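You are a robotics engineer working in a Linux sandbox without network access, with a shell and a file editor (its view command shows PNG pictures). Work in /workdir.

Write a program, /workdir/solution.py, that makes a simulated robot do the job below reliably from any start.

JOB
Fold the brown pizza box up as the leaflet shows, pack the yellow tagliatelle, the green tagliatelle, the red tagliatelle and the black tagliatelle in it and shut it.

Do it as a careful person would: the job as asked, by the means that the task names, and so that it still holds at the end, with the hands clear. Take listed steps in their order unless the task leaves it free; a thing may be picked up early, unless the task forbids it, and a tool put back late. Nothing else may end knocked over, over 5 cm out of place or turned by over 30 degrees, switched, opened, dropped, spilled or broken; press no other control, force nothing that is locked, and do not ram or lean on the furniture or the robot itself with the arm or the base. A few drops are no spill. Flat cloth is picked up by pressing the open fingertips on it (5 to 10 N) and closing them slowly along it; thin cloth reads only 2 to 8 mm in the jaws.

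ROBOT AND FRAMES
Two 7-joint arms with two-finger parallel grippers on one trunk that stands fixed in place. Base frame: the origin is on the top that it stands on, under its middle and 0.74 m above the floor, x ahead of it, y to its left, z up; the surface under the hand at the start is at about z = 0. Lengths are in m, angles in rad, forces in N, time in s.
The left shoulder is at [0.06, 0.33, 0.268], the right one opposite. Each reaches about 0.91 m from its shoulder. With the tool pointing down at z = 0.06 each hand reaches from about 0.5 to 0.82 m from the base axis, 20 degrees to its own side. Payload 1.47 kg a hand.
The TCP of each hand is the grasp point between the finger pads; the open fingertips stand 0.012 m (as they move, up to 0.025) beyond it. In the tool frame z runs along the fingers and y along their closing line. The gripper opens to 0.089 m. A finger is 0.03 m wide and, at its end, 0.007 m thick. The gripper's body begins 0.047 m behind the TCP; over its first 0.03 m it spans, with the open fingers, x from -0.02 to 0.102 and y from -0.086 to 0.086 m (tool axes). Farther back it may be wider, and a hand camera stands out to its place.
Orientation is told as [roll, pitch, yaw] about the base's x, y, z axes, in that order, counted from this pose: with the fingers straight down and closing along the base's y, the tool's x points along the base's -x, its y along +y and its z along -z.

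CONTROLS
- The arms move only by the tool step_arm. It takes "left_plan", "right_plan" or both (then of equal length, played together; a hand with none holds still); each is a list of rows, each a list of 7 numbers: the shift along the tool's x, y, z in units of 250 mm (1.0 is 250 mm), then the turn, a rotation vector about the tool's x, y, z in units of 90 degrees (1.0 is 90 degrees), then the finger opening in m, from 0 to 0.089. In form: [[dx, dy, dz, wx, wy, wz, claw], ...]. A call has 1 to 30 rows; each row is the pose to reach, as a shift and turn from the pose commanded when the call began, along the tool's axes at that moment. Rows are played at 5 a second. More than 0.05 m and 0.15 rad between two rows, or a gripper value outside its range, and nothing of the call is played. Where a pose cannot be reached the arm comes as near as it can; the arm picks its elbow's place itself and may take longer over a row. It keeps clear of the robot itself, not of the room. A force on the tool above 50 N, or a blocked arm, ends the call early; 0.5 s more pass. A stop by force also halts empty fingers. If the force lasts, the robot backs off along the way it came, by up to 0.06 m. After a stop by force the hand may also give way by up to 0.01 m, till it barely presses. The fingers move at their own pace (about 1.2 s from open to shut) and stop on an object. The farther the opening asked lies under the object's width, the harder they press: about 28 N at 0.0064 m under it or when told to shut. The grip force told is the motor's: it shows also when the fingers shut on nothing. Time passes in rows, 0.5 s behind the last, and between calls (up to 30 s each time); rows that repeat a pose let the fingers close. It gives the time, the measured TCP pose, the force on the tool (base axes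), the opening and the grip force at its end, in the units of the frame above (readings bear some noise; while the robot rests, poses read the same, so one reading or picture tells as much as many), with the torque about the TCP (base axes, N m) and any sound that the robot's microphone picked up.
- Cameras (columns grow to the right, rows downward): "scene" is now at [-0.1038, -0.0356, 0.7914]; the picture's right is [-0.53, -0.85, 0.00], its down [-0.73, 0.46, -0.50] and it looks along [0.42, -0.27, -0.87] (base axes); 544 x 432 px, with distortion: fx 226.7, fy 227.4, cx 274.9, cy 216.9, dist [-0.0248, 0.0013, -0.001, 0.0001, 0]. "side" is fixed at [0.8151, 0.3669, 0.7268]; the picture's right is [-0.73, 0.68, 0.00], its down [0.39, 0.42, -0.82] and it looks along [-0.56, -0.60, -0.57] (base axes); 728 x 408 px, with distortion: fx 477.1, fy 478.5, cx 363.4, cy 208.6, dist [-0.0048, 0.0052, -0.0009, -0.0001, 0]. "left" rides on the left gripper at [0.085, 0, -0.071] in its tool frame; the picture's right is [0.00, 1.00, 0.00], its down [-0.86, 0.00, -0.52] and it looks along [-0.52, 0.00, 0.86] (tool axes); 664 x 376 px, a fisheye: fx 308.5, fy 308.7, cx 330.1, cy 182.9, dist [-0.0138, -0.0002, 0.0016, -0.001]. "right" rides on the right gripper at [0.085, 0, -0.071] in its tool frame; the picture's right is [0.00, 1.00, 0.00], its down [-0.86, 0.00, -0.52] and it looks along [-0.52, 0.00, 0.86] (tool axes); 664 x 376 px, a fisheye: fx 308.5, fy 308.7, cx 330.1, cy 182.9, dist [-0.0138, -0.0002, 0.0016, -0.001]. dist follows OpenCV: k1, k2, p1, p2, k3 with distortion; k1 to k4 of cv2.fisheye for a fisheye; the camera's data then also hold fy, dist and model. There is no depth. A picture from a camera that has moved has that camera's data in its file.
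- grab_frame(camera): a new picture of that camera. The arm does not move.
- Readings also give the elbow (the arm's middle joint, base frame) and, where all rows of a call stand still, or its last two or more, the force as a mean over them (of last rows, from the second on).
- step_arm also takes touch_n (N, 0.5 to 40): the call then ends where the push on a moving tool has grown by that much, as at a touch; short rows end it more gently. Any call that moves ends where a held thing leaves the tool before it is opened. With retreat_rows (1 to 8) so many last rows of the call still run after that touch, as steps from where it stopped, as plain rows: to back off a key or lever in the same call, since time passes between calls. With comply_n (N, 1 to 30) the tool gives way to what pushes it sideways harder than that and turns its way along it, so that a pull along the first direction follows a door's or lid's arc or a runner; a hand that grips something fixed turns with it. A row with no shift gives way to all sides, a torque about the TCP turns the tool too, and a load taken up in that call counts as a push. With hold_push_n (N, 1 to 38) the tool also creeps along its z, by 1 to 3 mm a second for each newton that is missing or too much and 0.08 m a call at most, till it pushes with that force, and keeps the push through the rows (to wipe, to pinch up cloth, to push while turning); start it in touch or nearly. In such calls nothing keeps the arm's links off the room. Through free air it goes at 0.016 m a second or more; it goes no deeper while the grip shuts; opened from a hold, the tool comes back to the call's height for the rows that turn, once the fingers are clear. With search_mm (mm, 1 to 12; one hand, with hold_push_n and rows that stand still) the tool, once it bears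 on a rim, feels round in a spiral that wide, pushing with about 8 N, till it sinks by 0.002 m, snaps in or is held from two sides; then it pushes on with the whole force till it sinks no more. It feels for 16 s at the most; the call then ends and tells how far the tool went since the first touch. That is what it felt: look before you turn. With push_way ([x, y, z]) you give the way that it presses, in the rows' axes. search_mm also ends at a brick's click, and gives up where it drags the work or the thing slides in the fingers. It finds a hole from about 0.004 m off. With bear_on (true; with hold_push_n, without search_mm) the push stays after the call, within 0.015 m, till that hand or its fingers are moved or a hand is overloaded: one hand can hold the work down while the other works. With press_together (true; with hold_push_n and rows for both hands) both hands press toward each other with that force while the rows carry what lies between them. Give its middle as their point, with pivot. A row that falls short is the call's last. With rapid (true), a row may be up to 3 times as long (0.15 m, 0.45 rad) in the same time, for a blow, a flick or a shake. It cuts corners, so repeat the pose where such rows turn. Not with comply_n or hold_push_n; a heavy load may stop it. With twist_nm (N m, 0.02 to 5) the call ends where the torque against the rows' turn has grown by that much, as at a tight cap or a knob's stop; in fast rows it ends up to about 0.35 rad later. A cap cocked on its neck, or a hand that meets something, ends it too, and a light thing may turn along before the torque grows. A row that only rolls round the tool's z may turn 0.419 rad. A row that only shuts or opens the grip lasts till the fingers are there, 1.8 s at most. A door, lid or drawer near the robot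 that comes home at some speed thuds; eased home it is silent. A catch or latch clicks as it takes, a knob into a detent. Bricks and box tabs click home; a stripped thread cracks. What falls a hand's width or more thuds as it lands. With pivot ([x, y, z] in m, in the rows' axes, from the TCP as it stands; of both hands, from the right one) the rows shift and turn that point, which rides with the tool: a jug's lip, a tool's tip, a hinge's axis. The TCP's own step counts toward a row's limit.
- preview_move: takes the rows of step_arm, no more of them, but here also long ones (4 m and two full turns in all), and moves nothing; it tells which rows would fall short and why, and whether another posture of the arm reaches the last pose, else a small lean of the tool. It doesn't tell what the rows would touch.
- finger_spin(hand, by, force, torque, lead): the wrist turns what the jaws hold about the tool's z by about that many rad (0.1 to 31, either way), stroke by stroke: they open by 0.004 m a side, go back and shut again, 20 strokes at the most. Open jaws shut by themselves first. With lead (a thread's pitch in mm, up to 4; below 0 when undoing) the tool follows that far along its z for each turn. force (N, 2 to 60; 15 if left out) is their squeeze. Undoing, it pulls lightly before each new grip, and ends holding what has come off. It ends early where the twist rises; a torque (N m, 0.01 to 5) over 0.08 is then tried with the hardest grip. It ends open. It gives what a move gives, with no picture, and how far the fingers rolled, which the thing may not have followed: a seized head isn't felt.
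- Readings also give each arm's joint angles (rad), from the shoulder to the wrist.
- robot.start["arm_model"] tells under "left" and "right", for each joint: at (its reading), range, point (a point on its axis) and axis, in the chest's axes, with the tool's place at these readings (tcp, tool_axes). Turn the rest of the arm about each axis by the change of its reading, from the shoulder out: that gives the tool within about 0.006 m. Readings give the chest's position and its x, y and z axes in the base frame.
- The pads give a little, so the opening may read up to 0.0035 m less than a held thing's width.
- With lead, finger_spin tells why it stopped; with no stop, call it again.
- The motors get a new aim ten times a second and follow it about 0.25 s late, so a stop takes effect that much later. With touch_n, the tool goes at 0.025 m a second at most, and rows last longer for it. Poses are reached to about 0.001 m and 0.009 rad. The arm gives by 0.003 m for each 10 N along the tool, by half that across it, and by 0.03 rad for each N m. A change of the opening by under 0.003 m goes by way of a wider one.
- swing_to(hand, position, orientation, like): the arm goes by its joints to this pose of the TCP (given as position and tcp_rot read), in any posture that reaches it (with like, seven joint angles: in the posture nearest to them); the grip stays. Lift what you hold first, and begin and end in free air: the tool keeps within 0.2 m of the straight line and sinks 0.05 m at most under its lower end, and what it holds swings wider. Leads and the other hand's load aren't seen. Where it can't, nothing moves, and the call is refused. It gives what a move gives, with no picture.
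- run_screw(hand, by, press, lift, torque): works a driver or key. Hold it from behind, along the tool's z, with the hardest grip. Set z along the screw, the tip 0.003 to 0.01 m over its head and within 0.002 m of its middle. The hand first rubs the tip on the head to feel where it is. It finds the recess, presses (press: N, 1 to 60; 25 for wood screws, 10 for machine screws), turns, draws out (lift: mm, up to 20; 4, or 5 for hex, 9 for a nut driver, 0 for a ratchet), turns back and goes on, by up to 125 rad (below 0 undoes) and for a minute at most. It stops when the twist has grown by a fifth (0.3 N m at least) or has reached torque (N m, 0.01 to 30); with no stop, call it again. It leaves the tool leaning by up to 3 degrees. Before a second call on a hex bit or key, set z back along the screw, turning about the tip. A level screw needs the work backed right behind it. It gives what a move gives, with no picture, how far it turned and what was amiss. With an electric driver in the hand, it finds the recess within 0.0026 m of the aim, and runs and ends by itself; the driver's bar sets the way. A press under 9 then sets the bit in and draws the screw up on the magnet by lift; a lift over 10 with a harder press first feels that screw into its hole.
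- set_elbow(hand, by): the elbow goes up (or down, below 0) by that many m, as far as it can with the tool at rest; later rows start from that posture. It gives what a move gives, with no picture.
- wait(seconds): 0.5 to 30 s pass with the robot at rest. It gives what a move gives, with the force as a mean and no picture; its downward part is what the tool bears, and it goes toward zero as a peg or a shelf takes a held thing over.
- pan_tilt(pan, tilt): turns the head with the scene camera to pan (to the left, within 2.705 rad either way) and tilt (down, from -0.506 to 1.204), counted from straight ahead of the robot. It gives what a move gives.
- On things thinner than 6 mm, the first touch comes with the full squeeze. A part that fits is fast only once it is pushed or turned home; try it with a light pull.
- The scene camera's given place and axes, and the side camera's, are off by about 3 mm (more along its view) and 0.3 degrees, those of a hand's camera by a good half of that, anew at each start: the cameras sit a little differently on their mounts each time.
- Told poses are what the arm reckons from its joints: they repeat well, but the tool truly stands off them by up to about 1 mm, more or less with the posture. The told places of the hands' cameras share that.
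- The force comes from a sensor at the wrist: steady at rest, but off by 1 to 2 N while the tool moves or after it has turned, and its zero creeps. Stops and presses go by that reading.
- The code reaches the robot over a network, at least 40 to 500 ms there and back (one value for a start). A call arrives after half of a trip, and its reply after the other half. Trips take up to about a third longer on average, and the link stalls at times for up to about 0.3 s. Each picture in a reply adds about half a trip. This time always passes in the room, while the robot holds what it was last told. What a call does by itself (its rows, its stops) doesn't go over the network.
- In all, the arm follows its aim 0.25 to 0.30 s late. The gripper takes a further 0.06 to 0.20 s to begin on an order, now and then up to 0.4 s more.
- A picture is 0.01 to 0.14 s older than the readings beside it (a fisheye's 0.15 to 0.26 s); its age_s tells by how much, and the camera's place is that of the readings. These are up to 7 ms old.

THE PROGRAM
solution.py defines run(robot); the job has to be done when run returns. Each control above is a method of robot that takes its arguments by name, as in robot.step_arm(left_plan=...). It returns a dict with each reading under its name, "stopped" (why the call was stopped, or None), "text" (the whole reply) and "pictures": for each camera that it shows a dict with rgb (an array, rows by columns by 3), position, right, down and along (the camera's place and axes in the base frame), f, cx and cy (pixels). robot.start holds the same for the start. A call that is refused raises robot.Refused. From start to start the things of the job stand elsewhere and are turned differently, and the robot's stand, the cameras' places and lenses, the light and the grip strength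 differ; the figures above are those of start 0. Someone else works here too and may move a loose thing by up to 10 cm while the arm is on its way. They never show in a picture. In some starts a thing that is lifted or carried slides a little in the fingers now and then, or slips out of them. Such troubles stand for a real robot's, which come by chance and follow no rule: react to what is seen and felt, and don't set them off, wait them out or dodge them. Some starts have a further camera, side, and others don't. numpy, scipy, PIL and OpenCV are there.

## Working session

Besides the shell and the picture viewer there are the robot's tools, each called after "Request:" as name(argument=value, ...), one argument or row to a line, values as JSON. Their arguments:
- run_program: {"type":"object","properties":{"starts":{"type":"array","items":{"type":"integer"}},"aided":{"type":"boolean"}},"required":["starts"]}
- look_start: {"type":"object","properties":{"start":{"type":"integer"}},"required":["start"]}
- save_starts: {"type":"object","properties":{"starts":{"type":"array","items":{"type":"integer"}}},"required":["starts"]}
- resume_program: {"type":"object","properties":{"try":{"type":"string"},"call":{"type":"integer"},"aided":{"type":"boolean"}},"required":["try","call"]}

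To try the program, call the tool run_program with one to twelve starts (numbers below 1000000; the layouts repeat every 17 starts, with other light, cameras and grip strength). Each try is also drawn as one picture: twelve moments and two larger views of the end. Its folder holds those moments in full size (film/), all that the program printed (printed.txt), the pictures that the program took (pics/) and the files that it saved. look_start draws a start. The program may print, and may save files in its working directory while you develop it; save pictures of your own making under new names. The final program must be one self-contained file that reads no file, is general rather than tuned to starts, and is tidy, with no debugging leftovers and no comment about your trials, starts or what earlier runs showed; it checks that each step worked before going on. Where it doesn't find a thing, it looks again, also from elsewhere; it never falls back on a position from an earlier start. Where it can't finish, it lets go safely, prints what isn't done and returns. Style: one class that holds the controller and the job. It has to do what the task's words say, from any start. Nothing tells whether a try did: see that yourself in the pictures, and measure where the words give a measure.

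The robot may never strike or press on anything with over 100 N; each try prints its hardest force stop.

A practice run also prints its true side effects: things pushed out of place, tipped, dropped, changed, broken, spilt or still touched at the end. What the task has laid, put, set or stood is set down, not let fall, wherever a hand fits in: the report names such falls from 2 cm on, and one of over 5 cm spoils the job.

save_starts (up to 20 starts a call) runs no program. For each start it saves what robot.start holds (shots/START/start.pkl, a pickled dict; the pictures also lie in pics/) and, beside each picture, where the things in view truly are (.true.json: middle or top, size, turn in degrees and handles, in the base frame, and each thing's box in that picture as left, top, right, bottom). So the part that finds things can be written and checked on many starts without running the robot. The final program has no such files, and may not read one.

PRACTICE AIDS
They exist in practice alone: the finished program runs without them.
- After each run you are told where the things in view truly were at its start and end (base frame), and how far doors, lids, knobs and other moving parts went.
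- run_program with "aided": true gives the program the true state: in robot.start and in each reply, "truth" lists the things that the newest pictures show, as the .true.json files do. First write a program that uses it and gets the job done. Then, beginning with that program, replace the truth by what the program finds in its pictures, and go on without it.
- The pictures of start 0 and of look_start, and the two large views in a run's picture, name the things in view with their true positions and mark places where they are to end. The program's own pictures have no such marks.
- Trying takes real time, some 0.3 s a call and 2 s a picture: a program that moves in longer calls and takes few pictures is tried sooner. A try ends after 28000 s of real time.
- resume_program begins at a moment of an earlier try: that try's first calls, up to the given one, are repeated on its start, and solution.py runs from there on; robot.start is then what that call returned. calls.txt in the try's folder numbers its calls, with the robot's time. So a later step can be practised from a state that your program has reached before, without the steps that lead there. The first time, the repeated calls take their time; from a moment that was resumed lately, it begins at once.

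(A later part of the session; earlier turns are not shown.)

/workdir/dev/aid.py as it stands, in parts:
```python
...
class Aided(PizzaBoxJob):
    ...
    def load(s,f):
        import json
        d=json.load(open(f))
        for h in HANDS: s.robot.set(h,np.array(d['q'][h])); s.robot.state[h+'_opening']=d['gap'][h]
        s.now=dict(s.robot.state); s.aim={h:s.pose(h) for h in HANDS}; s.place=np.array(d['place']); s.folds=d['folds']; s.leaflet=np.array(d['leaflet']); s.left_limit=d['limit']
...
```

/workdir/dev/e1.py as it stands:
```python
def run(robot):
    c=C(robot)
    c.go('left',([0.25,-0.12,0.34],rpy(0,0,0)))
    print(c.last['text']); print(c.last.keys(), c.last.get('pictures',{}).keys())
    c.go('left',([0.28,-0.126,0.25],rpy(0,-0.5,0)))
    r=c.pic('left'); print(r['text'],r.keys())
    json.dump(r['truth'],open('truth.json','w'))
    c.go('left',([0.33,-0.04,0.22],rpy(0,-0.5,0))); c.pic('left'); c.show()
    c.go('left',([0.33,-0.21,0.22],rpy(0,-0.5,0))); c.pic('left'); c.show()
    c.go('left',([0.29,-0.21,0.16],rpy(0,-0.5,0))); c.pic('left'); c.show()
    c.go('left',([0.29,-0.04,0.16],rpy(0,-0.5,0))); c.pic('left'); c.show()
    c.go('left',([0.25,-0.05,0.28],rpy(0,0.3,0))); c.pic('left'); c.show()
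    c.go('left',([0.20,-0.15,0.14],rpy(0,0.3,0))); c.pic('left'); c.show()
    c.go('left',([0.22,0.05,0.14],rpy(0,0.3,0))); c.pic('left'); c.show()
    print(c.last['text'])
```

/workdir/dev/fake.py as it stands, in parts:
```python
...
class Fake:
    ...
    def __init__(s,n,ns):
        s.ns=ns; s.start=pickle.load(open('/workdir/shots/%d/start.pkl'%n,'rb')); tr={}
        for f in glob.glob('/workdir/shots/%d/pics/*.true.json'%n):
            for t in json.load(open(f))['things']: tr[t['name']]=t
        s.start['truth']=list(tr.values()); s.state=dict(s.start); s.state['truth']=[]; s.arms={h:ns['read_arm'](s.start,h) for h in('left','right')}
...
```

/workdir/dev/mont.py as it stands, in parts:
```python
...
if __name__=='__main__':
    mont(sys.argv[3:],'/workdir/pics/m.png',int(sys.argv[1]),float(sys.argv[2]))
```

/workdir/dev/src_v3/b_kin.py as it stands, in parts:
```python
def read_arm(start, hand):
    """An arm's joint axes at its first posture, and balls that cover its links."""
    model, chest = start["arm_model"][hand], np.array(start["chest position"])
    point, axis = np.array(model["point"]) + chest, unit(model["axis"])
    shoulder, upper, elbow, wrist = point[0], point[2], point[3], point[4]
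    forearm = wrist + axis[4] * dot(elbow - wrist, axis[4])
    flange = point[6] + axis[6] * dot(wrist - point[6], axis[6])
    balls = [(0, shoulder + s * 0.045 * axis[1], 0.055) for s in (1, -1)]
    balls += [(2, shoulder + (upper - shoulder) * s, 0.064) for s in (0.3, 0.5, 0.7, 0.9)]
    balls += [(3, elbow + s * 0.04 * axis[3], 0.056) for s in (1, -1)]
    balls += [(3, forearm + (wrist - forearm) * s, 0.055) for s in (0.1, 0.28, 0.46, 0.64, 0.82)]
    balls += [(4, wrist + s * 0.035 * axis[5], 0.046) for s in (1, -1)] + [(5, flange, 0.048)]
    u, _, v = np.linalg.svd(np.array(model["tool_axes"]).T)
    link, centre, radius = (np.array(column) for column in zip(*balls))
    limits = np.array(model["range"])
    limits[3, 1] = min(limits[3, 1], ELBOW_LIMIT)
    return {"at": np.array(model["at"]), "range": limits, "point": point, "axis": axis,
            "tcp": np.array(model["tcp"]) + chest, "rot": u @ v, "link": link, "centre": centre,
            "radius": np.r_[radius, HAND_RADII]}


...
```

Request:
run_program(
  starts=[11],
  aided=true,
)

```text
start 11: the program ran to its end; ended at 83 s after 83 calls; force stops 0; side effects: none; picture: runs/043_start11/film.png
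truly, at the start (base frame, m): brown pizza box middle [0.186, -0.144, 0.002], turned -5.0 degrees; yellow tagliatelle middle [0.438, -0.37, 0.014], turned 73.0 degrees; brown pizza box inside top [0.187, -0.142, 0.003], turned -5.0 degrees; green tagliatelle middle [0.507, -0.524, 0.014], turned 41.0 degrees; red tagliatelle middle [0.183, -0.459, 0.026], turned -167.0 degrees; black tagliatelle middle [0.217, -0.54, 0.026], turned -127.0 degrees; leaflet middle [0.467, -0.085, 0.133], turned -88.0 degrees; brown pizza box right back ear middle [0.315, -0.032, 0.002], turned to 0.0 degrees (shut 90.0, open 0.0); brown pizza box right lid wing middle [0.316, 0.09, 0.002], turned to 0.0 degrees (shut 90.0, open 0.0); brown pizza box right side middle [0.304, -0.154, 0.002], turned to 0.0 degrees (shut 90.0, open 0.0); brown pizza box back wall middle [0.198, -0.021, 0.002], turned to -0.0 degrees (shut 90.0, open 0.0); brown pizza box lid middle [0.209, 0.097, 0.002], turned to 0.0 degrees (shut 90.0, open 0.0); pasta board middle [0.154, -0.519, 0.006], turned -67.0 degrees; brown pizza box right front ear middle [0.293, -0.276, 0.002], turned to -0.0 degrees (shut 90.0, open 0.0); brown pizza box lid flap middle [0.219, 0.21, 0.002], turned to 0.0 degrees (shut 90.0, open 0.0)
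truly, at the end (base frame, m): brown pizza box middle [0.21, -0.076, 0.002], turned -7.0 degrees; yellow tagliatelle middle [0.438, -0.37, 0.014], turned 73.0 degrees; brown pizza box inside top [0.21, -0.074, 0.003], turned -7.0 degrees; green tagliatelle middle [0.507, -0.524, 0.014], turned 41.0 degrees; red tagliatelle middle [0.183, -0.459, 0.026], turned -167.0 degrees; black tagliatelle middle [0.217, -0.54, 0.026], turned -127.0 degrees; brown pizza box back wall middle [0.225, 0.047, 0.002], turned to -0.0 degrees (shut 90.0, open 0.0); brown pizza box left back ear middle [0.108, 0.061, 0.002], turned to 0.2 degrees (shut 90.0, open 0.0); brown pizza box right back ear middle [0.342, 0.031, 0.002], turned to 0.2 degrees (shut 90.0, open 0.0); brown pizza box lid middle [0.239, 0.164, 0.002], turned to 0.0 degrees (shut 90.0, open 0.0); brown pizza box left lid wing middle [0.133, 0.181, 0.002], turned to 0.0 degrees (shut 90.0, open 0.0); brown pizza box right lid wing middle [0.347, 0.154, 0.002], turned to 0.1 degrees (shut 90.0, open 0.0); brown pizza box left side middle [0.092, -0.061, 0.002], turned to 0.2 degrees (shut 90.0, open 0.0); brown pizza box right side middle [0.327, -0.09, 0.002], turned to 0.2 degrees (shut 90.0, open 0.0); brown pizza box lid flap middle [0.253, 0.276, 0.002], turned to 0.1 degrees (shut 90.0, open 0.0); brown pizza box front wall middle [0.194, -0.198, 0.002], turned to 0.0 degrees (shut 90.0, open 0.0)
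truly, parts that move: brown pizza box right back ear turns from 90 (shut) to 0 (open) degrees: 0 at the start, 0 to 0.2 on the way, 0.2 at the end; brown pizza box right lid wing turns from 90 (shut) to 0 (open) degrees: 0 at the start, 0 to 0.1 on the way, 0.1 at the end; brown pizza box right side turns from 90 (shut) to 0 (open) degrees: 0 at the start, 0 to 0.2 on the way, 0.2 at the end; brown pizza box back wall turns from 90 (shut) to 0 (open) degrees: -0 at the start, -0 to 0.1 on the way, -0 at the end; brown pizza box lid turns from 90 (shut) to 0 (open) degrees: 0 at the start, -0.1 to 0 on the way, 0 at the end; brown pizza box right front ear turns from 90 (shut) to 0 (open) degrees: -0 at the start, -0 to -0 on the way, -0 at the end; brown pizza box lid flap turns from 90 (shut) to 0 (open) degrees: 0 at the start, 0 to 0.1 on the way, 0.1 at the end; brown pizza box left side turns from 90 (shut) to 0 (open) degrees: 0 at the start, 0 to 0.2 on the way, 0.2 at the end
0 TRUTH begin [ 0.186 -0.144 -5.326] z 0.002 tilt 0   (3s)
shut12 left want (0, 0.04) 0 got [0.001 0.023 0.003] f0 [-0.8  2.6  9. ] f1 [ 0.2 -2.8  6.1] err [ 0.331 -3.041  4.275]
shut25 left want (0, 0.04) 0 got [ 0.001  0.025 -0.015] f0 [-0.7  5.4 19.1] f1 [-0.3 -6.  14.4] err [ 1.334 -7.741  8.4  ]
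shut5 left want (0, 0.04) 0 got [0.002 0.017 0.026] f0 [-0.7  2.   6. ] f1 [-0.3 -2.4  5.3] err [ 0.118 -1.74   1.675]
open x left want (0.02, 0.0) 0 got [ 0.01   0.    -0.223] f0 [1.  3.  8.3] f1 [-2.6 -0.7  6.7] err [-0.355 -1.442  3.6  ]
lid x right want (0.03, 0.0) 0 got [ 0.01   0.002 -1.389] f0 [ 1.4 -3.1  8.2] f1 [-1.  -1.6  8.8] err [-0.849  1.319  3.25 ]
open turn right want (0, 0.0) -11 got [-0.001  0.    -0.301] f0 [ 0.1 -3.7  9.9] f1 [ 2.5 -0.7  7.8] err [1.167 1.938 2.661]
open turn back wall right want (0, 0.0) 11 got [0.    0.001 0.102] f0 [ 0.8 -2.1  8.3] f1 [1.9 0.2 7.2] err [0.308 2.053 3.061]
shut turn back wall right want (0, 0.0) -11 got [0.    0.    0.011] f0 [ 1.9 -3.2  8.3] f1 [ 2.8 -2.2  8.6] err [0.821 0.926 2.425]
open turn back wall 4 right want (0, 0.0) 11 got [0.001 0.    0.085] f0 [ 1.6 -1.3  5.1] f1 [ 1.3 -0.7  4.3] err [-0.055  0.523  0.886]
```

```bash
cd /workdir; ls shots/3/pics shots/14/pics | tr '\n' ' '; python - <<'EOF'
import pickle,cv2,numpy as np
ims=[]
for n in (3,14,4,6,10,13):
    s=pickle.load(open('shots/%d/start.pkl'%n,'rb'))
    print(n,{k:(v['rgb'].shape,round(v['f']),np.round(v['position'],2).tolist()) for k,v in s['pictures'].items() if k in('scene','side')}, s.get('head pan, tilt'))
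    im=s['pictures']['scene']['rgb'][:,:,::-1]; im=cv2.resize(im,(560,420),interpolation=cv2.INTER_AREA); cv2.putText(im,str(n),(5,20),0,0.7,(0,0,255),2); ims.append(im)
cv2.imwrite('pics/m.png',np.vstack([np.hstack(ims[:3]),np.hstack(ims[3:])]))
EOF
```

```text
shots/14/pics: 000_left.json 000_left.png 000_left.true.json 000_right.json 000_right.png 000_right.true.json 000_scene.json 000_scene.png 000_scene.true.json 000_side.json 000_side.png 000_side.true.json  shots/3/pics: 000_left.json 000_left.png 000_left.true.json 000_right.json 000_right.png 000_right.true.json 000_scene.json 000_scene.png 000_scene.true.json 000_side.json 000_side.png 000_side.true.json 3 {'scene': ((432, 544, 3), 436, [0.96, -0.67, 0.69]), 'side': ((408, 728, 3), 546, [0.52, -1.69, 1.05])} None
14 {'scene': ((432, 544, 3), 427, [-0.29, -0.47, 0.88]), 'side': ((408, 728, 3), 546, [1.29, -0.21, 0.97])} None
4 {'scene': ((432, 544, 3), 436, [0.86, -0.58, 0.75]), 'side': ((408, 728, 3), 546, [-0.84, -0.32, 1.56])} None
6 {'scene': ((432, 544, 3), 272, [-0.1, 0.0, 0.79]), 'side': ((408, 728, 3), 546, [1.11, 0.33, 0.7])} [0.026, 1.082]
10 {'scene': ((432, 544, 3), 349, [-0.26, 0.28, 0.94]), 'side': ((408, 728, 3), 452, [0.89, -0.3, 0.97])} None
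13 {'scene': ((432, 544, 3), 566, [1.1, -0.52, 1.2]), 'side': ((408, 728, 3), 457, [-0.42, 0.3, 0.67])} None
```

View /workdir/pics/m.png

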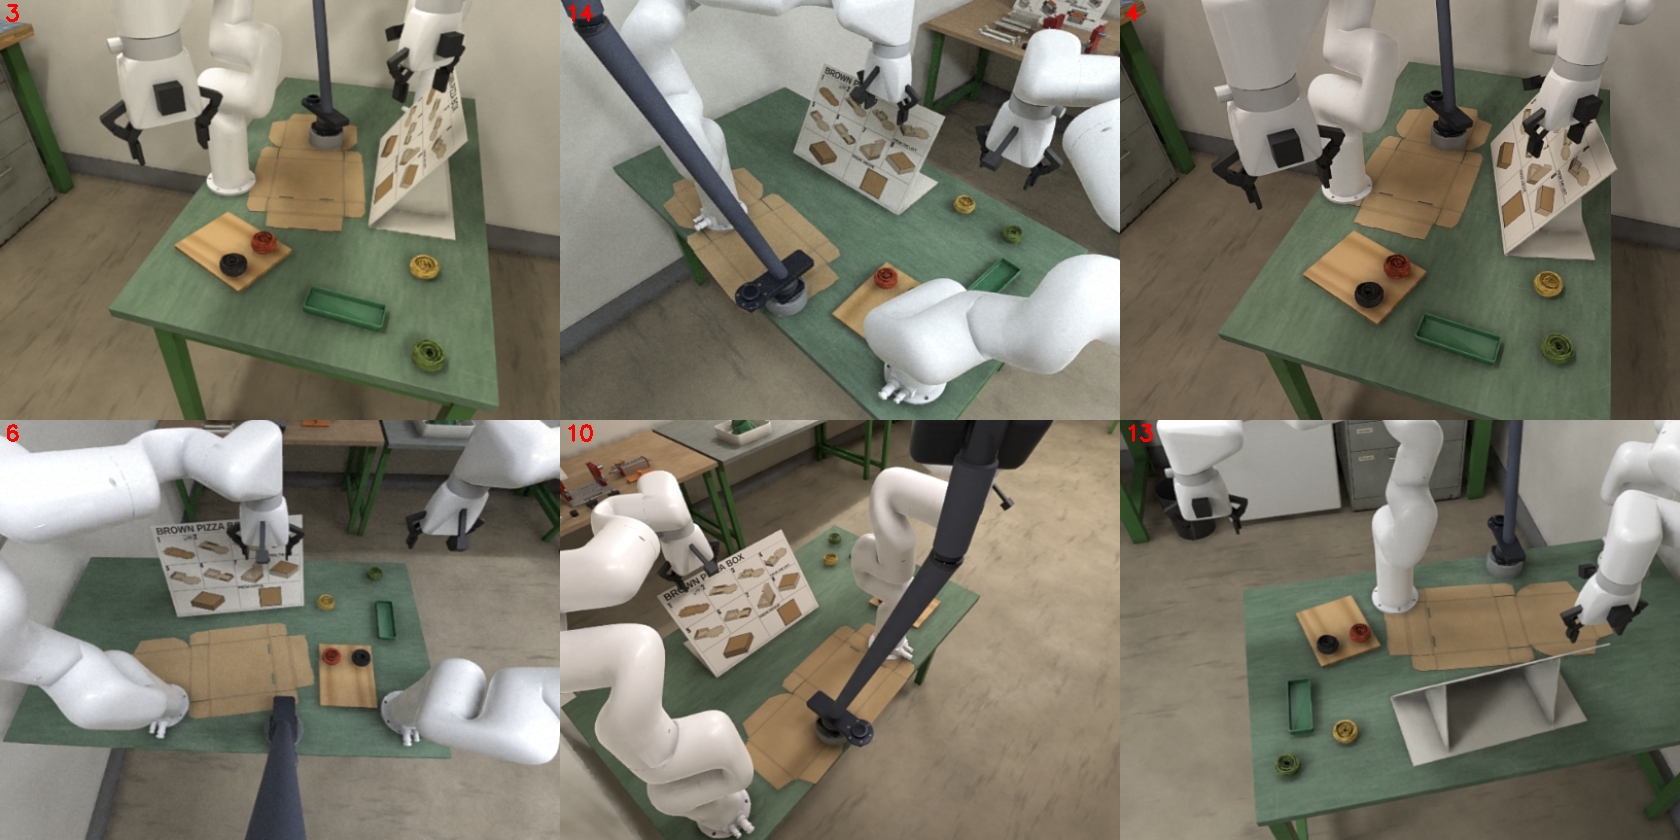

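```bash
cd /workdir; for r in 030 031 032 033; do echo "#### $r"; sed -n '/^def run/,$p' runs/${r}_start2/solution.py; cat runs/${r}_start2/printed.txt | cut -c1-170 | tail -22; done
```

```text
#### 030
def run(robot):
    j=Aided(robot,(0.51,-0.165,-94)); j.place=np.array([0.281,-0.022,np.radians(9.45)]); place=j.place.copy(); hand='right'
    sign=1 if j.aim[hand][1][:,1]@Y>0 else -1
    R=upright(sign*Y); print(R[:,0],j.joints(hand))
    def P(tilt,z,gap,x=0.0):
        rot=R@turn(Y,np.radians(tilt))
        return placed(place,tip_pose(np.array([0,-0.0932,z/1000])+R[:,0]*x,rot,gap/1000))
    def play(path,tag):
        j.move(hand,path,step=0.008,turn_step=0.1)
        j.log(tag,j.force(hand),j.now[hand+'_opening'],j.now[hand+'_moment'],(j.pose(hand)[0]-j.aim[hand][0])*1000,j.now['text'][-60:] if 'click' in j.now['text'] else ''); j.probe('',(hand,))
    play([P(0,24,12),P(0,24,12),P(20,28,12,0.01),P(45,30,12,0.03)],'tilt'); print(j.joints(hand))
    for z in (25,22,19,16,13,10,8):
        play([P(45,z,12,0.03)],z)
        if j.force(hand)[2]>36 or 'click' in j.heard: break
    j.probe('',('scene','side'))
    play([P(45,30,12,0.03)],'up')
    play([P(45,30,30,0.03)]*3,'open')
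[1. 0. 0.] [-0.449 -0.307  1.3    2.751  0.574  0.55   0.169]
272 tilt [-4.8 -3.8  2.1] 0.0141 [-0.1, 0.16, 0.13] [-4.381 -1.325 -2.951] 
272 TRUTH  [ 0.286 -0.024 10.967] z 0.001 tilt 0 FW=90 IW=122 LBE=81 LFE=90 LS=88 RBE=82 RFE=90 RS=88 WT=50  (11s)
[ 0.709 -0.113  0.199  2.906 -2.066  0.538  2.721]
274 25 [-2.1 -4.9  6. ] 0.0141 [-0.13, 0.08, 0.12] [-2.481 -0.725 -0.351] 
274 TRUTH  [ 0.286 -0.024 11.297] z 0.001 tilt 0 FW=90 IW=122 LBE=81 LFE=90 LS=88 RBE=82 RFE=90 RS=88 WT=51  (15s)
275 22 [-1.2 -5.6  8. ] 0.0141 [-0.15, 0.05, 0.16] [-1.481 -0.525  0.149] 
275 TRUTH  [ 0.286 -0.024 11.297] z 0.001 tilt 0 FW=90 IW=121 LBE=81 LFE=90 LS=88 RBE=82 RFE=90 RS=88 WT=51  (18s)
276 19 [-2.5 -7.9 15.6] 0.0141 [-0.22, 0.22, 0.12] [-1.481 -0.525  2.349] 
276 TRUTH  [ 0.286 -0.024 11.296] z 0.001 tilt 0 FW=90 IW=121 LBE=81 LFE=90 LS=88 RBE=82 RFE=90 RS=88 WT=52  (22s)
277 16 [-3.4 -9.6 22.7] 0.0141 [-0.36, 0.5, 0.14] [-1.681 -0.325  4.349] 
277 TRUTH  [ 0.286 -0.024 11.296] z 0.001 tilt 0 FW=90 IW=118 LBE=81 LFE=90 LS=88 RBE=82 RFE=90 RS=88 WT=56  (26s)
279 13 [ -4.4 -11.8  30.6] 0.0145 [-0.56, 0.76, 0.08] [-1.381 -0.325  6.549] 
279 TRUTH  [ 0.286 -0.024 11.296] z 0.001 tilt 0 FW=90 IW=112 LBE=81 LFE=90 LS=88 RBE=82 RFE=90 RS=88 WT=62  (30s)
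280 10 [ -5.6 -13.5  36.4] 0.0147 [-0.64, 0.91, 0.04] [-1.481  0.475  8.449] 
280 TRUTH  [ 0.286 -0.024 11.296] z 0.001 tilt 0 FW=90 IW=103 LBE=81 LFE=90 LS=88 RBE=82 RFE=90 RS=88 WT=70  (33s)
280 TRUTH  [ 0.286 -0.024 11.296] z 0.001 tilt 0 FW=90 IW=103 LBE=81 LFE=90 LS=88 RBE=82 RFE=90 RS=88 WT=70  (36s)
284 up [ 1.1 -3.6  0.3] 0.012 [-0.1, 0.04, 0.1] [-1.881 -1.425 -3.451] 
284 TRUTH  [ 0.286 -0.024 11.131] z 0.002 tilt 1 FW=90 IW=118 LBE=81 LFE=90 LS=88 RBE=82 RFE=90 RS=88 WT=58  (42s)
286 open [1.3 1.4 1.8] 0.03 [-0.01, 0.04, 0.09] [-0.941  0.648 -1.389] 
286 TRUTH  [ 0.286 -0.024 11.231] z 0.001 tilt 0 FW=89 IW=105 LBE=81 LFE=90 LS=88 RBE=82 RFE=90 RS=88 WT=54  (46s)
#### 031
def run(robot):
    j=Aided(robot,(0.51,-0.165,-94)); hand='right'
    p,R,g=j.pose(hand); print(j.force(hand))
    j.place=np.array([0.286,-0.024,0.197]); inward=turn(Z,0.197)@Y
    def go(d,gap,tag):
        p,R,_=j.aim[hand]
        if d is None: j.now=robot.wait(seconds=gap)
        else: j.move(hand,[(p+d,R,gap)])
        j.log(tag,j.force(hand),j.now[hand+'_opening'],j.now[hand+'_grasp_force'],'CLICK' if 'click' in j.now['text'] else ''); j.probe('',(hand,))
    go(None,6,'dwell')
    go(-0.0015*Z-0.002*inward,0.012,'more')
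    go(-0.0015*Z-0.001*inward,0.012,'more')
    go(None,6,'dwell')
    go(0*Z,0.007,'tight')
    go(0*Z,0.0,'shut')
    go(None,4,'dwell')
[ -5.6 -13.5  36.4]
287 dwell [ -3.2 -13.   34. ] 0.0151 9.7 
287 TRUTH  [ 0.286 -0.024 11.413] z 0.001 tilt 0 FW=90 IW=103 LBE=81 LS=88 RBE=82 RS=88 WT=70  (12s)
288 more [ -3.  -10.4  37.5] 0.0151 9.1 
288 TRUTH  [ 0.286 -0.024 11.413] z 0.001 tilt 0 FW=90 IW=102 LBE=81 LS=88 RBE=82 RS=88 WT=71  (16s)
290 more [-5.1 -9.6 40.5] 0.0151 9.1 
290 TRUTH  [ 0.286 -0.024 11.413] z 0.001 tilt 0 FW=90 IW=102 LBE=81 LS=88 RBE=82 RS=88 WT=71  (19s)
297 dwell [-4.3 -9.  38.9] 0.0151 9.1 
297 TRUTH  [ 0.286 -0.023 11.425] z 0.001 tilt 0 FW=90 IW=102 LBE=81 LS=88 RBE=82 RS=88 WT=71  (31s)
298 tight [-4.9 -9.  38.2] 0.0151 21.2 
298 TRUTH  [ 0.286 -0.023 11.424] z 0.001 tilt 0 FW=90 IW=102 LBE=81 LS=88 RBE=82 RS=88 WT=71  (36s)
300 shut [-2.4 -9.1 38.7] 0.0151 20.6 
300 TRUTH  [ 0.286 -0.023 11.515] z 0.001 tilt 0 FW=90 IW=102 LBE=81 LS=88 RBE=82 RS=88 WT=71  (40s)
305 dwell [-1.8 -9.5 38.5] 0.0145 20.8 
305 TRUTH  [ 0.286 -0.023 11.71 ] z 0.001 tilt 0 FW=90 IW=104 LBE=81 LS=88 RBE=82 RS=88 WT=70  (50s)
#### 032
def run(robot):
    j=Aided(robot,(0.51,-0.165,-94)); hand='right'
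    j.place=np.array([0.286,-0.024,0.197]); inward=turn(Z,0.197)@Y
    def go(d,gap,tag):
        p,R,_=j.aim[hand]
        if d is None: j.now=robot.wait(seconds=gap)
        else: j.move(hand,[(p+d,R,gap)]*3,step=0.004)
        j.log(tag,j.force(hand),j.now[hand+'_opening'],j.now[hand+'_grasp_force'],'CLICK' if 'click' in j.now['text'] else ''); j.probe('',(hand,))
    go(-0.008*Z-0.002*inward,0.012,'near')
    go(0*Z,0.0,'shut')
    go(0*Z,0.007,'light')
    for k in range(6):
        go(-0.003*Z-0.0005*inward,0.007,'more')
        if 'click' in j.heard or j.force(hand)[2]>39: break
    go(None,4,'dwell')
    go(0*Z,0.0,'shut')
    go(0*Z,0.03,'open')
    go(0.09*Z,0.03,'up')
274 near [-0.6 -2.1  5.1] 0.0137 3.8 
274 TRUTH  [ 0.286 -0.024 11.242] z 0.001 tilt 0 FW=90 IW=121 LBE=81 LS=88 RBE=82 RS=88 WT=52  (4s)
276 shut [ 1.9 -4.6  3.9] 0.0097 20.1 
276 TRUTH  [ 0.286 -0.024 11.143] z 0.001 tilt 0 FW=90 IW=121 LBE=81 LS=88 RBE=82 RS=88 WT=58  (8s)
278 light [ 0.4 -0.7  0.1] 0.0097 6.3 
278 TRUTH  [ 0.286 -0.024 11.143] z 0.001 tilt 0 FW=90 IW=120 LBE=81 LS=88 RBE=82 RS=88 WT=60  (15s)
280 more [-0.3 -6.  12.1] 0.0101 6.3 
280 TRUTH  [ 0.286 -0.024 11.143] z 0.001 tilt 0 FW=90 IW=119 LBE=81 LS=88 RBE=82 RS=88 WT=60  (19s)
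282 more [-2.7 -6.8 19.1] 0.0101 7.1 
282 TRUTH  [ 0.286 -0.024 11.143] z 0.001 tilt 0 FW=90 IW=118 LBE=81 LS=88 RBE=82 RS=88 WT=61  (24s)
284 more [-3.9 -8.2 26.8] 0.0101 7.9 
284 TRUTH  [ 0.286 -0.024 11.242] z 0.001 tilt 0 FW=90 IW=111 LBE=81 LS=88 RBE=82 RS=88 WT=69  (28s)
286 more [-4.2 -7.3 31.7] 0.0101 8.7 CLICK
286 TRUTH  [ 0.286 -0.024 11.222] z 0.001 tilt 0 FW=90 IW=100 LBE=81 LS=89 RBE=82 RS=89 WT=81 click (33s)
291 dwell [-2.2 -8.6 29.9] 0.0101 8.1 
291 TRUTH  [ 0.286 -0.024 11.222] z 0.001 tilt 0 FW=90 IW=99 LBE=81 LS=89 RBE=82 RS=89 WT=81 click (41s)
293 shut [-3.6 -7.2 29.8] 0.0105 21.2 
293 TRUTH  [ 0.286 -0.024 11.374] z 0.001 tilt 0 FW=90 IW=98 LBE=81 LS=89 RBE=82 RS=89 WT=82 click (46s)
296 open [ 0.8 -0.9  3.8] 0.0296 0.1 
296 TRUTH  [ 0.286 -0.024 11.222] z 0.001 tilt 0 FW=90 IW=98 LBE=81 LS=89 RBE=82 RS=89 WT=81 click (52s)
302 up [ 0.6 -0.3  0.2] 0.0296 0.0 
302 TRUTH  [ 0.286 -0.024 11.374] z 0.001 tilt 0 FW=90 IW=98 LBE=81 LS=89 RBE=82 RS=89 WT=81 click (63s)
#### 033
def run(robot):
    j=Aided(robot,(0.51,-0.165,-94)); j.place=np.array([0.286,-0.024,0.197])
    j.folds={k:88 for k in PANELS if 'side' in k or 'ear' in k or k in('front wall','wall top','inner wall')}
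    p,R,g=j.aim['left']; j.move('left',[(p+0.004*Z,R,g),(p+0.012*Z,R,g),(p+0.1*Z,R,g)])
    j.drag([(0.28,-0.15,0)]); j.probe('dragged',('scene','left'))
    for n in('right lid wing','left lid wing','lid flap'):
        j.fold_flap(n); j.folds[n]=100; j.probe(n)
    j.raise_lid(); j.folds['back wall']=50; j.probe('raised',('scene','side'))
    for c,spot in (((0.391,-0.491,0.014),(0.039,0.037)),((0.557,-0.528,0.014),(-0.039,0.037)),((0.14,-0.466,0.026),(0.039,-0.037)),((0.147,-0.554,0.026),(-0.039,-0.037))):
        j.pack(np.array(c),spot)
    j.probe('packed',('scene','right'))
    j.shut_lid(); j.probe('shut',('scene','side','left'))
542 put 0.57 right 5
542 refused it found no way there; nothing moved
542 put 0.64 right 10
542 refused it found no way there; nothing moved
542 pick 2.08 right 0
542 refused it found no way there; nothing moved
542 pick 2.08 right 4
542 refused it found no way there; nothing moved
542 pick 2.08 right 10
542 refused it found no way there; nothing moved
542 pick 2.08 right 9
542 refused it found no way there; nothing moved
542 TRUTH packed [ 0.296 -0.081  8.077] z 0.002 tilt 0 FW=90 IW=99 LLW=96 LS=89 L=4 LF=103 RFE=90 RLW=94 WT=80  (285s)
542 shut 0.65 right 8
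563 refused it found no way there; nothing moved
563 shut 0.65 right 11
563 refused it found no way there; nothing moved
563 shut 0.66 right 4
563 refused it found no way there; nothing moved
563 shut 0.71 right 10
563 refused it found no way there; nothing moved
563 TRUTH shut [ 0.296 -0.081  8.077] z 0.002 tilt 0 FW=90 IW=99 LLW=96 LS=89 L=4 LF=103 RLW=94 WT=80  (300s)
```

```bash
cd /workdir; cat runs/042_start2/printed.txt | cut -c1-190 | head -40; cat runs/041_start2/printed.txt | cut -c1-150 | head -50; sed -n '/^def run/,$p' runs/041_start2/solution.py; python - <<'EOF'
import json
d=json.load(open('shots/3/pics/000_scene.true.json'))
print(d.keys())
for t in d['things'][:30]:
    if 'ear' not in t['name'] and 'wing' not in t['name']: print({k:v for k,v in t.items() if k!='box'})
EOF
```

```text
557 plan 1.39 left 39 [ 0.008 -0.105  0.083]
570 press right [ 0.6 -0.8  0.2]
571 press right [-0.4 -0.6  2.6]
572 press right [-1.2  0.2  9.6]
573 press right [-0.2 -1.4  9.5]
579 TRUTH sweep [ 0.298 -0.074  7.66 ] z 0.002 tilt 0 FW=90 IW=99 LLW=89 LS=89 L=18 LF=66 RFE=90 RLW=89 RS=89 WT=80  (28s)
583 TRUTH sweep [ 0.298 -0.074  7.645] z 0.002 tilt 0 BW=90 FW=90 IW=99 LLW=89 L=53 LF=66 RBE=90 RFE=90 RLW=89 WT=80  (35s)
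584 turn right 0.4428828885594109 6 0.043169116318225856
593 TRUTH taken [ 0.298 -0.074  7.742] z 0.002 tilt 0 BW=90 FW=90 IW=99 LLW=89 L=63 LF=66 RBE=90 RFE=90 RLW=89 WT=80  (50s)
596 turn left 0.8594758740287095 0 0.13205150151252748
602 TRUTH stop [ 0.298 -0.074  7.798] z 0.002 tilt 0 BW=90 FW=90 IW=99 LBE=90 LLW=89 L=72 LF=66 RBE=90 RFE=90 WT=80  (66s)
605 [ 0.7 -0.8  0.7] [-0.8  0.3  0.1]
605 TRUTH  [ 0.298 -0.074  7.783] z 0.002 tilt 0 BW=90 FW=90 IW=99 LBE=90 LLW=89 L=73 LF=66 RBE=90 RFE=90 RLW=89 WT=80  (73s)
607 [ 0.5 -1.5  0.9] [-0.9  0.1 -0.1]
607 TRUTH  [ 0.298 -0.074  7.688] z 0.002 tilt 0 BW=89 FW=90 IW=99 LBE=90 LLW=89 L=74 LF=66 RBE=90 RFE=90 RLW=89 WT=80  (79s)
608 [ 1.5 -3.1  1.4] [-1.3  2.7  0.4]
608 TRUTH  [ 0.298 -0.074  7.681] z 0.002 tilt 0 BW=86 FW=90 IW=99 LBE=89 LLW=89 L=77 LF=91 RBE=89 RFE=90 RLW=89 WT=80  (85s)
610 [ 1.4 -1.2  1.1] [-1.6  1.3 -0.2]
610 TRUTH  [ 0.298 -0.075  7.735] z 0.002 tilt 0 BW=86 FW=90 IW=99 LBE=89 LLW=89 L=80 LF=92 RBE=89 RFE=90 RLW=89 WT=80  (92s)
612 [ 0.1 -0.2  1.3] [-0.8  0.3  0.2]
612 TRUTH  [ 0.298 -0.075  7.726] z 0.002 tilt 0 BW=87 FW=90 IW=99 LBE=89 LLW=89 LS=89 L=83 LF=92 RBE=89 RFE=90 WT=80  (97s)
614 [0.3 0.5 1.7] [-0.8  0.2  0. ]
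614 TRUTH  [ 0.298 -0.076  7.712] z 0.002 tilt 0 BW=87 FW=90 IW=99 LBE=89 LLW=89 LS=89 L=83 LF=92 RBE=89 RFE=90 WT=80  (102s)
616 [ 0.6 -0.6  0.6] [-0.7  0.   0. ]
616 TRUTH  [ 0.298 -0.077  7.617] z 0.002 tilt 0 BW=87 FW=90 IW=99 LBE=89 LLW=89 LS=89 L=85 LF=92 RBE=89 RFE=90 WT=80  (109s)
618 [ 0.4 -0.6  1.9] [-0.7  0.   0. ]
618 TRUTH  [ 0.298 -0.077  7.675] z 0.002 tilt 0 BW=88 FW=90 IW=99 LBE=90 LLW=89 LS=90 L=94 LF=86 RBE=90 RFE=90 WT=80  (116s)
621 TRUTH shut [ 0.298 -0.077  7.675] z 0.002 tilt 0 BW=88 FW=90 IW=99 LBE=90 LLW=89 LS=90 L=94 LF=86 RBE=90 RFE=90 RLW=89 RS=90 WT=80  (121s)
653 TRUTH shut [ 0.298 -0.077  7.675] z 0.002 tilt 0 BW=88 FW=90 IW=99 LLW=89 LS=90 L=94 LF=86 RBE=90 RFE=90 RLW=89 RS=90 WT=80  (148s)
557 pick 0.68 right 41 -0.3
567 grasp 0.0487 0.0 [ 0.8 -0.8  0.5]
569 put 0.02 right 11 0.011217602092976117
575 down [-1.8 -1.7 23.6]
579 TRUTH packed [ 0.298 -0.074  7.756] z 0.002 tilt 0 BW=31 FW=90 IW=99 LBE=83 LFE=90 LS=89 RBE=83 RFE=90 RS=89 WT=80  (21s)
579 shut 1.4 right 3
593 TRUTH sweep [ 0.305 -0.159  5.883] z 0.002 tilt 0 BW=53 LBE=86 LLW=89 LS=89 L=16 LF=66 RBE=86 RLW=89 RS=89 WT=80  (36s)
597 TRUTH sweep [ 0.31  -0.174  3.953] z 0.002 tilt 0 BW=24 FW=90 IW=99 LBE=82 LFE=90 LLW=89 LS=89 RBE=82 RS=89 WT=80  (42s)
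597 stop 0.63 1
604 TRUTH stop [ 0.318 -0.261  2.23 ] z 0.002 tilt 0 LBE=81 LLW=89 LS=89 L=28 LF=78 RBE=82 RLW=89 RS=89 WT=80  (52s)
606 [ 0.5  0.  -0.3] [-1.2  6.7 19.1]
606 TRUTH  [ 0.318 -0.261  2.23 ] z 0.002 tilt 0 LBE=81 LLW=89 LS=89 L=28 LF=78 RBE=82 RLW=89 RS=89 WT=80  (57s)
608 [ 0.3  0.2 -0.2] [-1.4  6.5 18.9]
608 TRUTH  [ 0.318 -0.261  2.23 ] z 0.002 tilt 0 LBE=81 LLW=89 LS=89 L=28 LF=78 RBE=82 RLW=89 RS=89 WT=80  (63s)
610 [ 0.   0.1 -0.4] [-1.2  6.6 19. ]
610 TRUTH  [ 0.318 -0.261  2.221] z 0.002 tilt 0 LBE=81 LLW=89 LS=89 L=28 LF=78 RBE=82 RLW=89 RS=89  (68s)
612 [ 0.2  0.2 -0.1] [-1.2  6.7 19. ]
612 TRUTH  [ 0.318 -0.261  2.221] z 0.002 tilt 0 LBE=81 LLW=89 LS=89 L=28 LF=78 RBE=82 RLW=89 RS=89  (74s)
613 [ 0.3  0.2 -0.1] [-1.   6.3 18.8]
613 TRUTH  [ 0.318 -0.261  2.226] z 0.002 tilt 0 LBE=81 LLW=89 LS=89 L=28 LF=78 RBE=82 RLW=89 RS=89  (80s)
616 [ 0.4  0.1 -0.2] [-1.   5.7 18.7]
616 TRUTH  [ 0.318 -0.261  2.239] z 0.002 tilt 0 LBE=81 LLW=89 LS=89 L=28 LF=78 RBE=82 RLW=89 RS=89 WT=80  (87s)
618 [ 0.3  0.1 -0.1] [-1.   5.9 18.7]
618 TRUTH  [ 0.318 -0.261  2.364] z 0.002 tilt 0 LBE=81 LLW=89 LS=89 L=28 LF=78 RBE=82 RLW=89 RS=89 WT=80  (92s)
620 [ 0.4  0.  -0.2] [-0.9  5.9 18.3]
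620 TRUTH  [ 0.318 -0.261  2.364] z 0.002 tilt 0 IW=99 LBE=81 LLW=89 LS=89 L=28 LF=78 RBE=82 RLW=89 RS=89  (98s)
624 TRUTH shut [ 0.312 -0.234  2.259] z 0.002 tilt 0 LBE=81 LLW=89 LS=89 L=30 LF=67 RBE=82 RLW=89 RS=89 WT=80  (105s)
656 TRUTH shut [ 0.312 -0.234  2.259] z 0.002 tilt 0 LBE=81 LLW=89 LS=89 L=30 LF=67 RBE=82 RLW=89 RS=89 WT=80  (125s)
def run(robot):
    j=Aided(robot,(0.51,-0.165,-94)); j.place=np.array([0.298,-0.075,0.139])
    j.folds={k:88 for k in PANELS if 'side' in k or 'ear' in k or 'wing' in k or k in('front wall','wall top','inner wall')}
    j.folds.update({'back wall':31,'lid':5,'lid flap':66})
    j.put(*j.pick(np.array((0.261,-0.51,0))),(-0.039,-0.037))
    j.probe('packed',('right',))
    j.shut_lid(); j.probe('shut',('scene','side')); j.now=robot.wait(seconds=30); j.probe('shut',('left','right'))
dict_keys(['time_s', 'things'])
{'name': 'brown pizza box', 'centre': [0.144, -0.146, 0.002], 'size': [0.183, 0.193, 0.003], 'yaw': 56.0, 'tilt': 0, 'foot_top_z': [0.0, 0.003]}
{'name': 'yellow tagliatelle', 'centre': [0.549, -0.116, 0.014], 'size': [0.055, 0.054, 0.028], 'yaw': 118.0, 'tilt': 0, 'foot_top_z': [0.0, 0.028]}
{'name': 'brown pizza box inside', 'top': [0.143, -0.145, 0.003], 'size': [0.156, 0.156], 'yaw': 56.0}
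{'name': 'green tagliatelle', 'centre': [0.713, -0.255, 0.014], 'size': [0.055, 0.054, 0.028], 'yaw': 66.0, 'tilt': 0, 'foot_top_z': [0.0, 0.028]}
{'name': 'red tagliatelle', 'centre': [0.337, -0.374, 0.026], 'size': [0.055, 0.054, 0.028], 'yaw': -170.0, 'tilt': 0, 'foot_top_z': [0.012, 0.04]}
{'name': 'black tagliatelle', 'centre': [0.366, -0.457, 0.026], 'size': [0.055, 0.054, 0.028], 'yaw': -130.0, 'tilt': 0, 'foot_top_z': [0.012, 0.04]}
{'name': 'leaflet', 'centre': [0.289, 0.082, 0.133], 'size': [0.42, 0.193, 0.265], 'yaw': -42.0, 'tilt': 0, 'foot_top_z': [0.0, 0.265]}
{'name': 'pasta board', 'centre': [0.304, -0.432, 0.006], 'size': [0.16, 0.2, 0.012], 'yaw': -70.0, 'tilt': 0, 'foot_top_z': [0.0, 0.012]}
{'name': 'brown pizza box right side', 'centre': [0.211, -0.049, 0.002], 'moves': 'turns', 'axis': [0.83, -0.56, 0.0], 'pivot': [0.196, -0.071, 0.002], 'now': 0.0, 'shut_open': [90.0, 0.0]}
{'name': 'brown pizza box wall top', 'centre': [0.271, -0.233, 0.002], 'moves': 'turns', 'axis': [-0.56, -0.83, 0.0], 'pivot': [0.268, -0.231, 0.002], 'now': -0.0, 'shut_open': [90.0, 0.0]}
{'name': 'brown pizza box inner wall', 'centre': [0.295, -0.249, 0.002], 'handles': [[0.31, -0.26, 0.002]], 'moves': 'turns', 'axis': [-0.56, -0.83, 0.0], 'pivot': [0.273, -0.235, 0.002], 'now': -0.0, 'shut_open': [90.0, 0.0]}
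{'name': 'brown pizza box front wall', 'centre': [0.246, -0.216, 0.002], 'moves': 'turns', 'axis': [-0.56, -0.83, 0.0], 'pivot': [0.224, -0.201, 0.002], 'now': -0.0, 'shut_open': [90.0, 0.0]}
{'name': 'crumb tray', 'centre': [0.559, -0.318, 0.01], 'size': [0.148, 0.056, 0.02], 'yaw': 42.0, 'tilt': 0, 'foot_top_z': [0.0, 0.02]}
```

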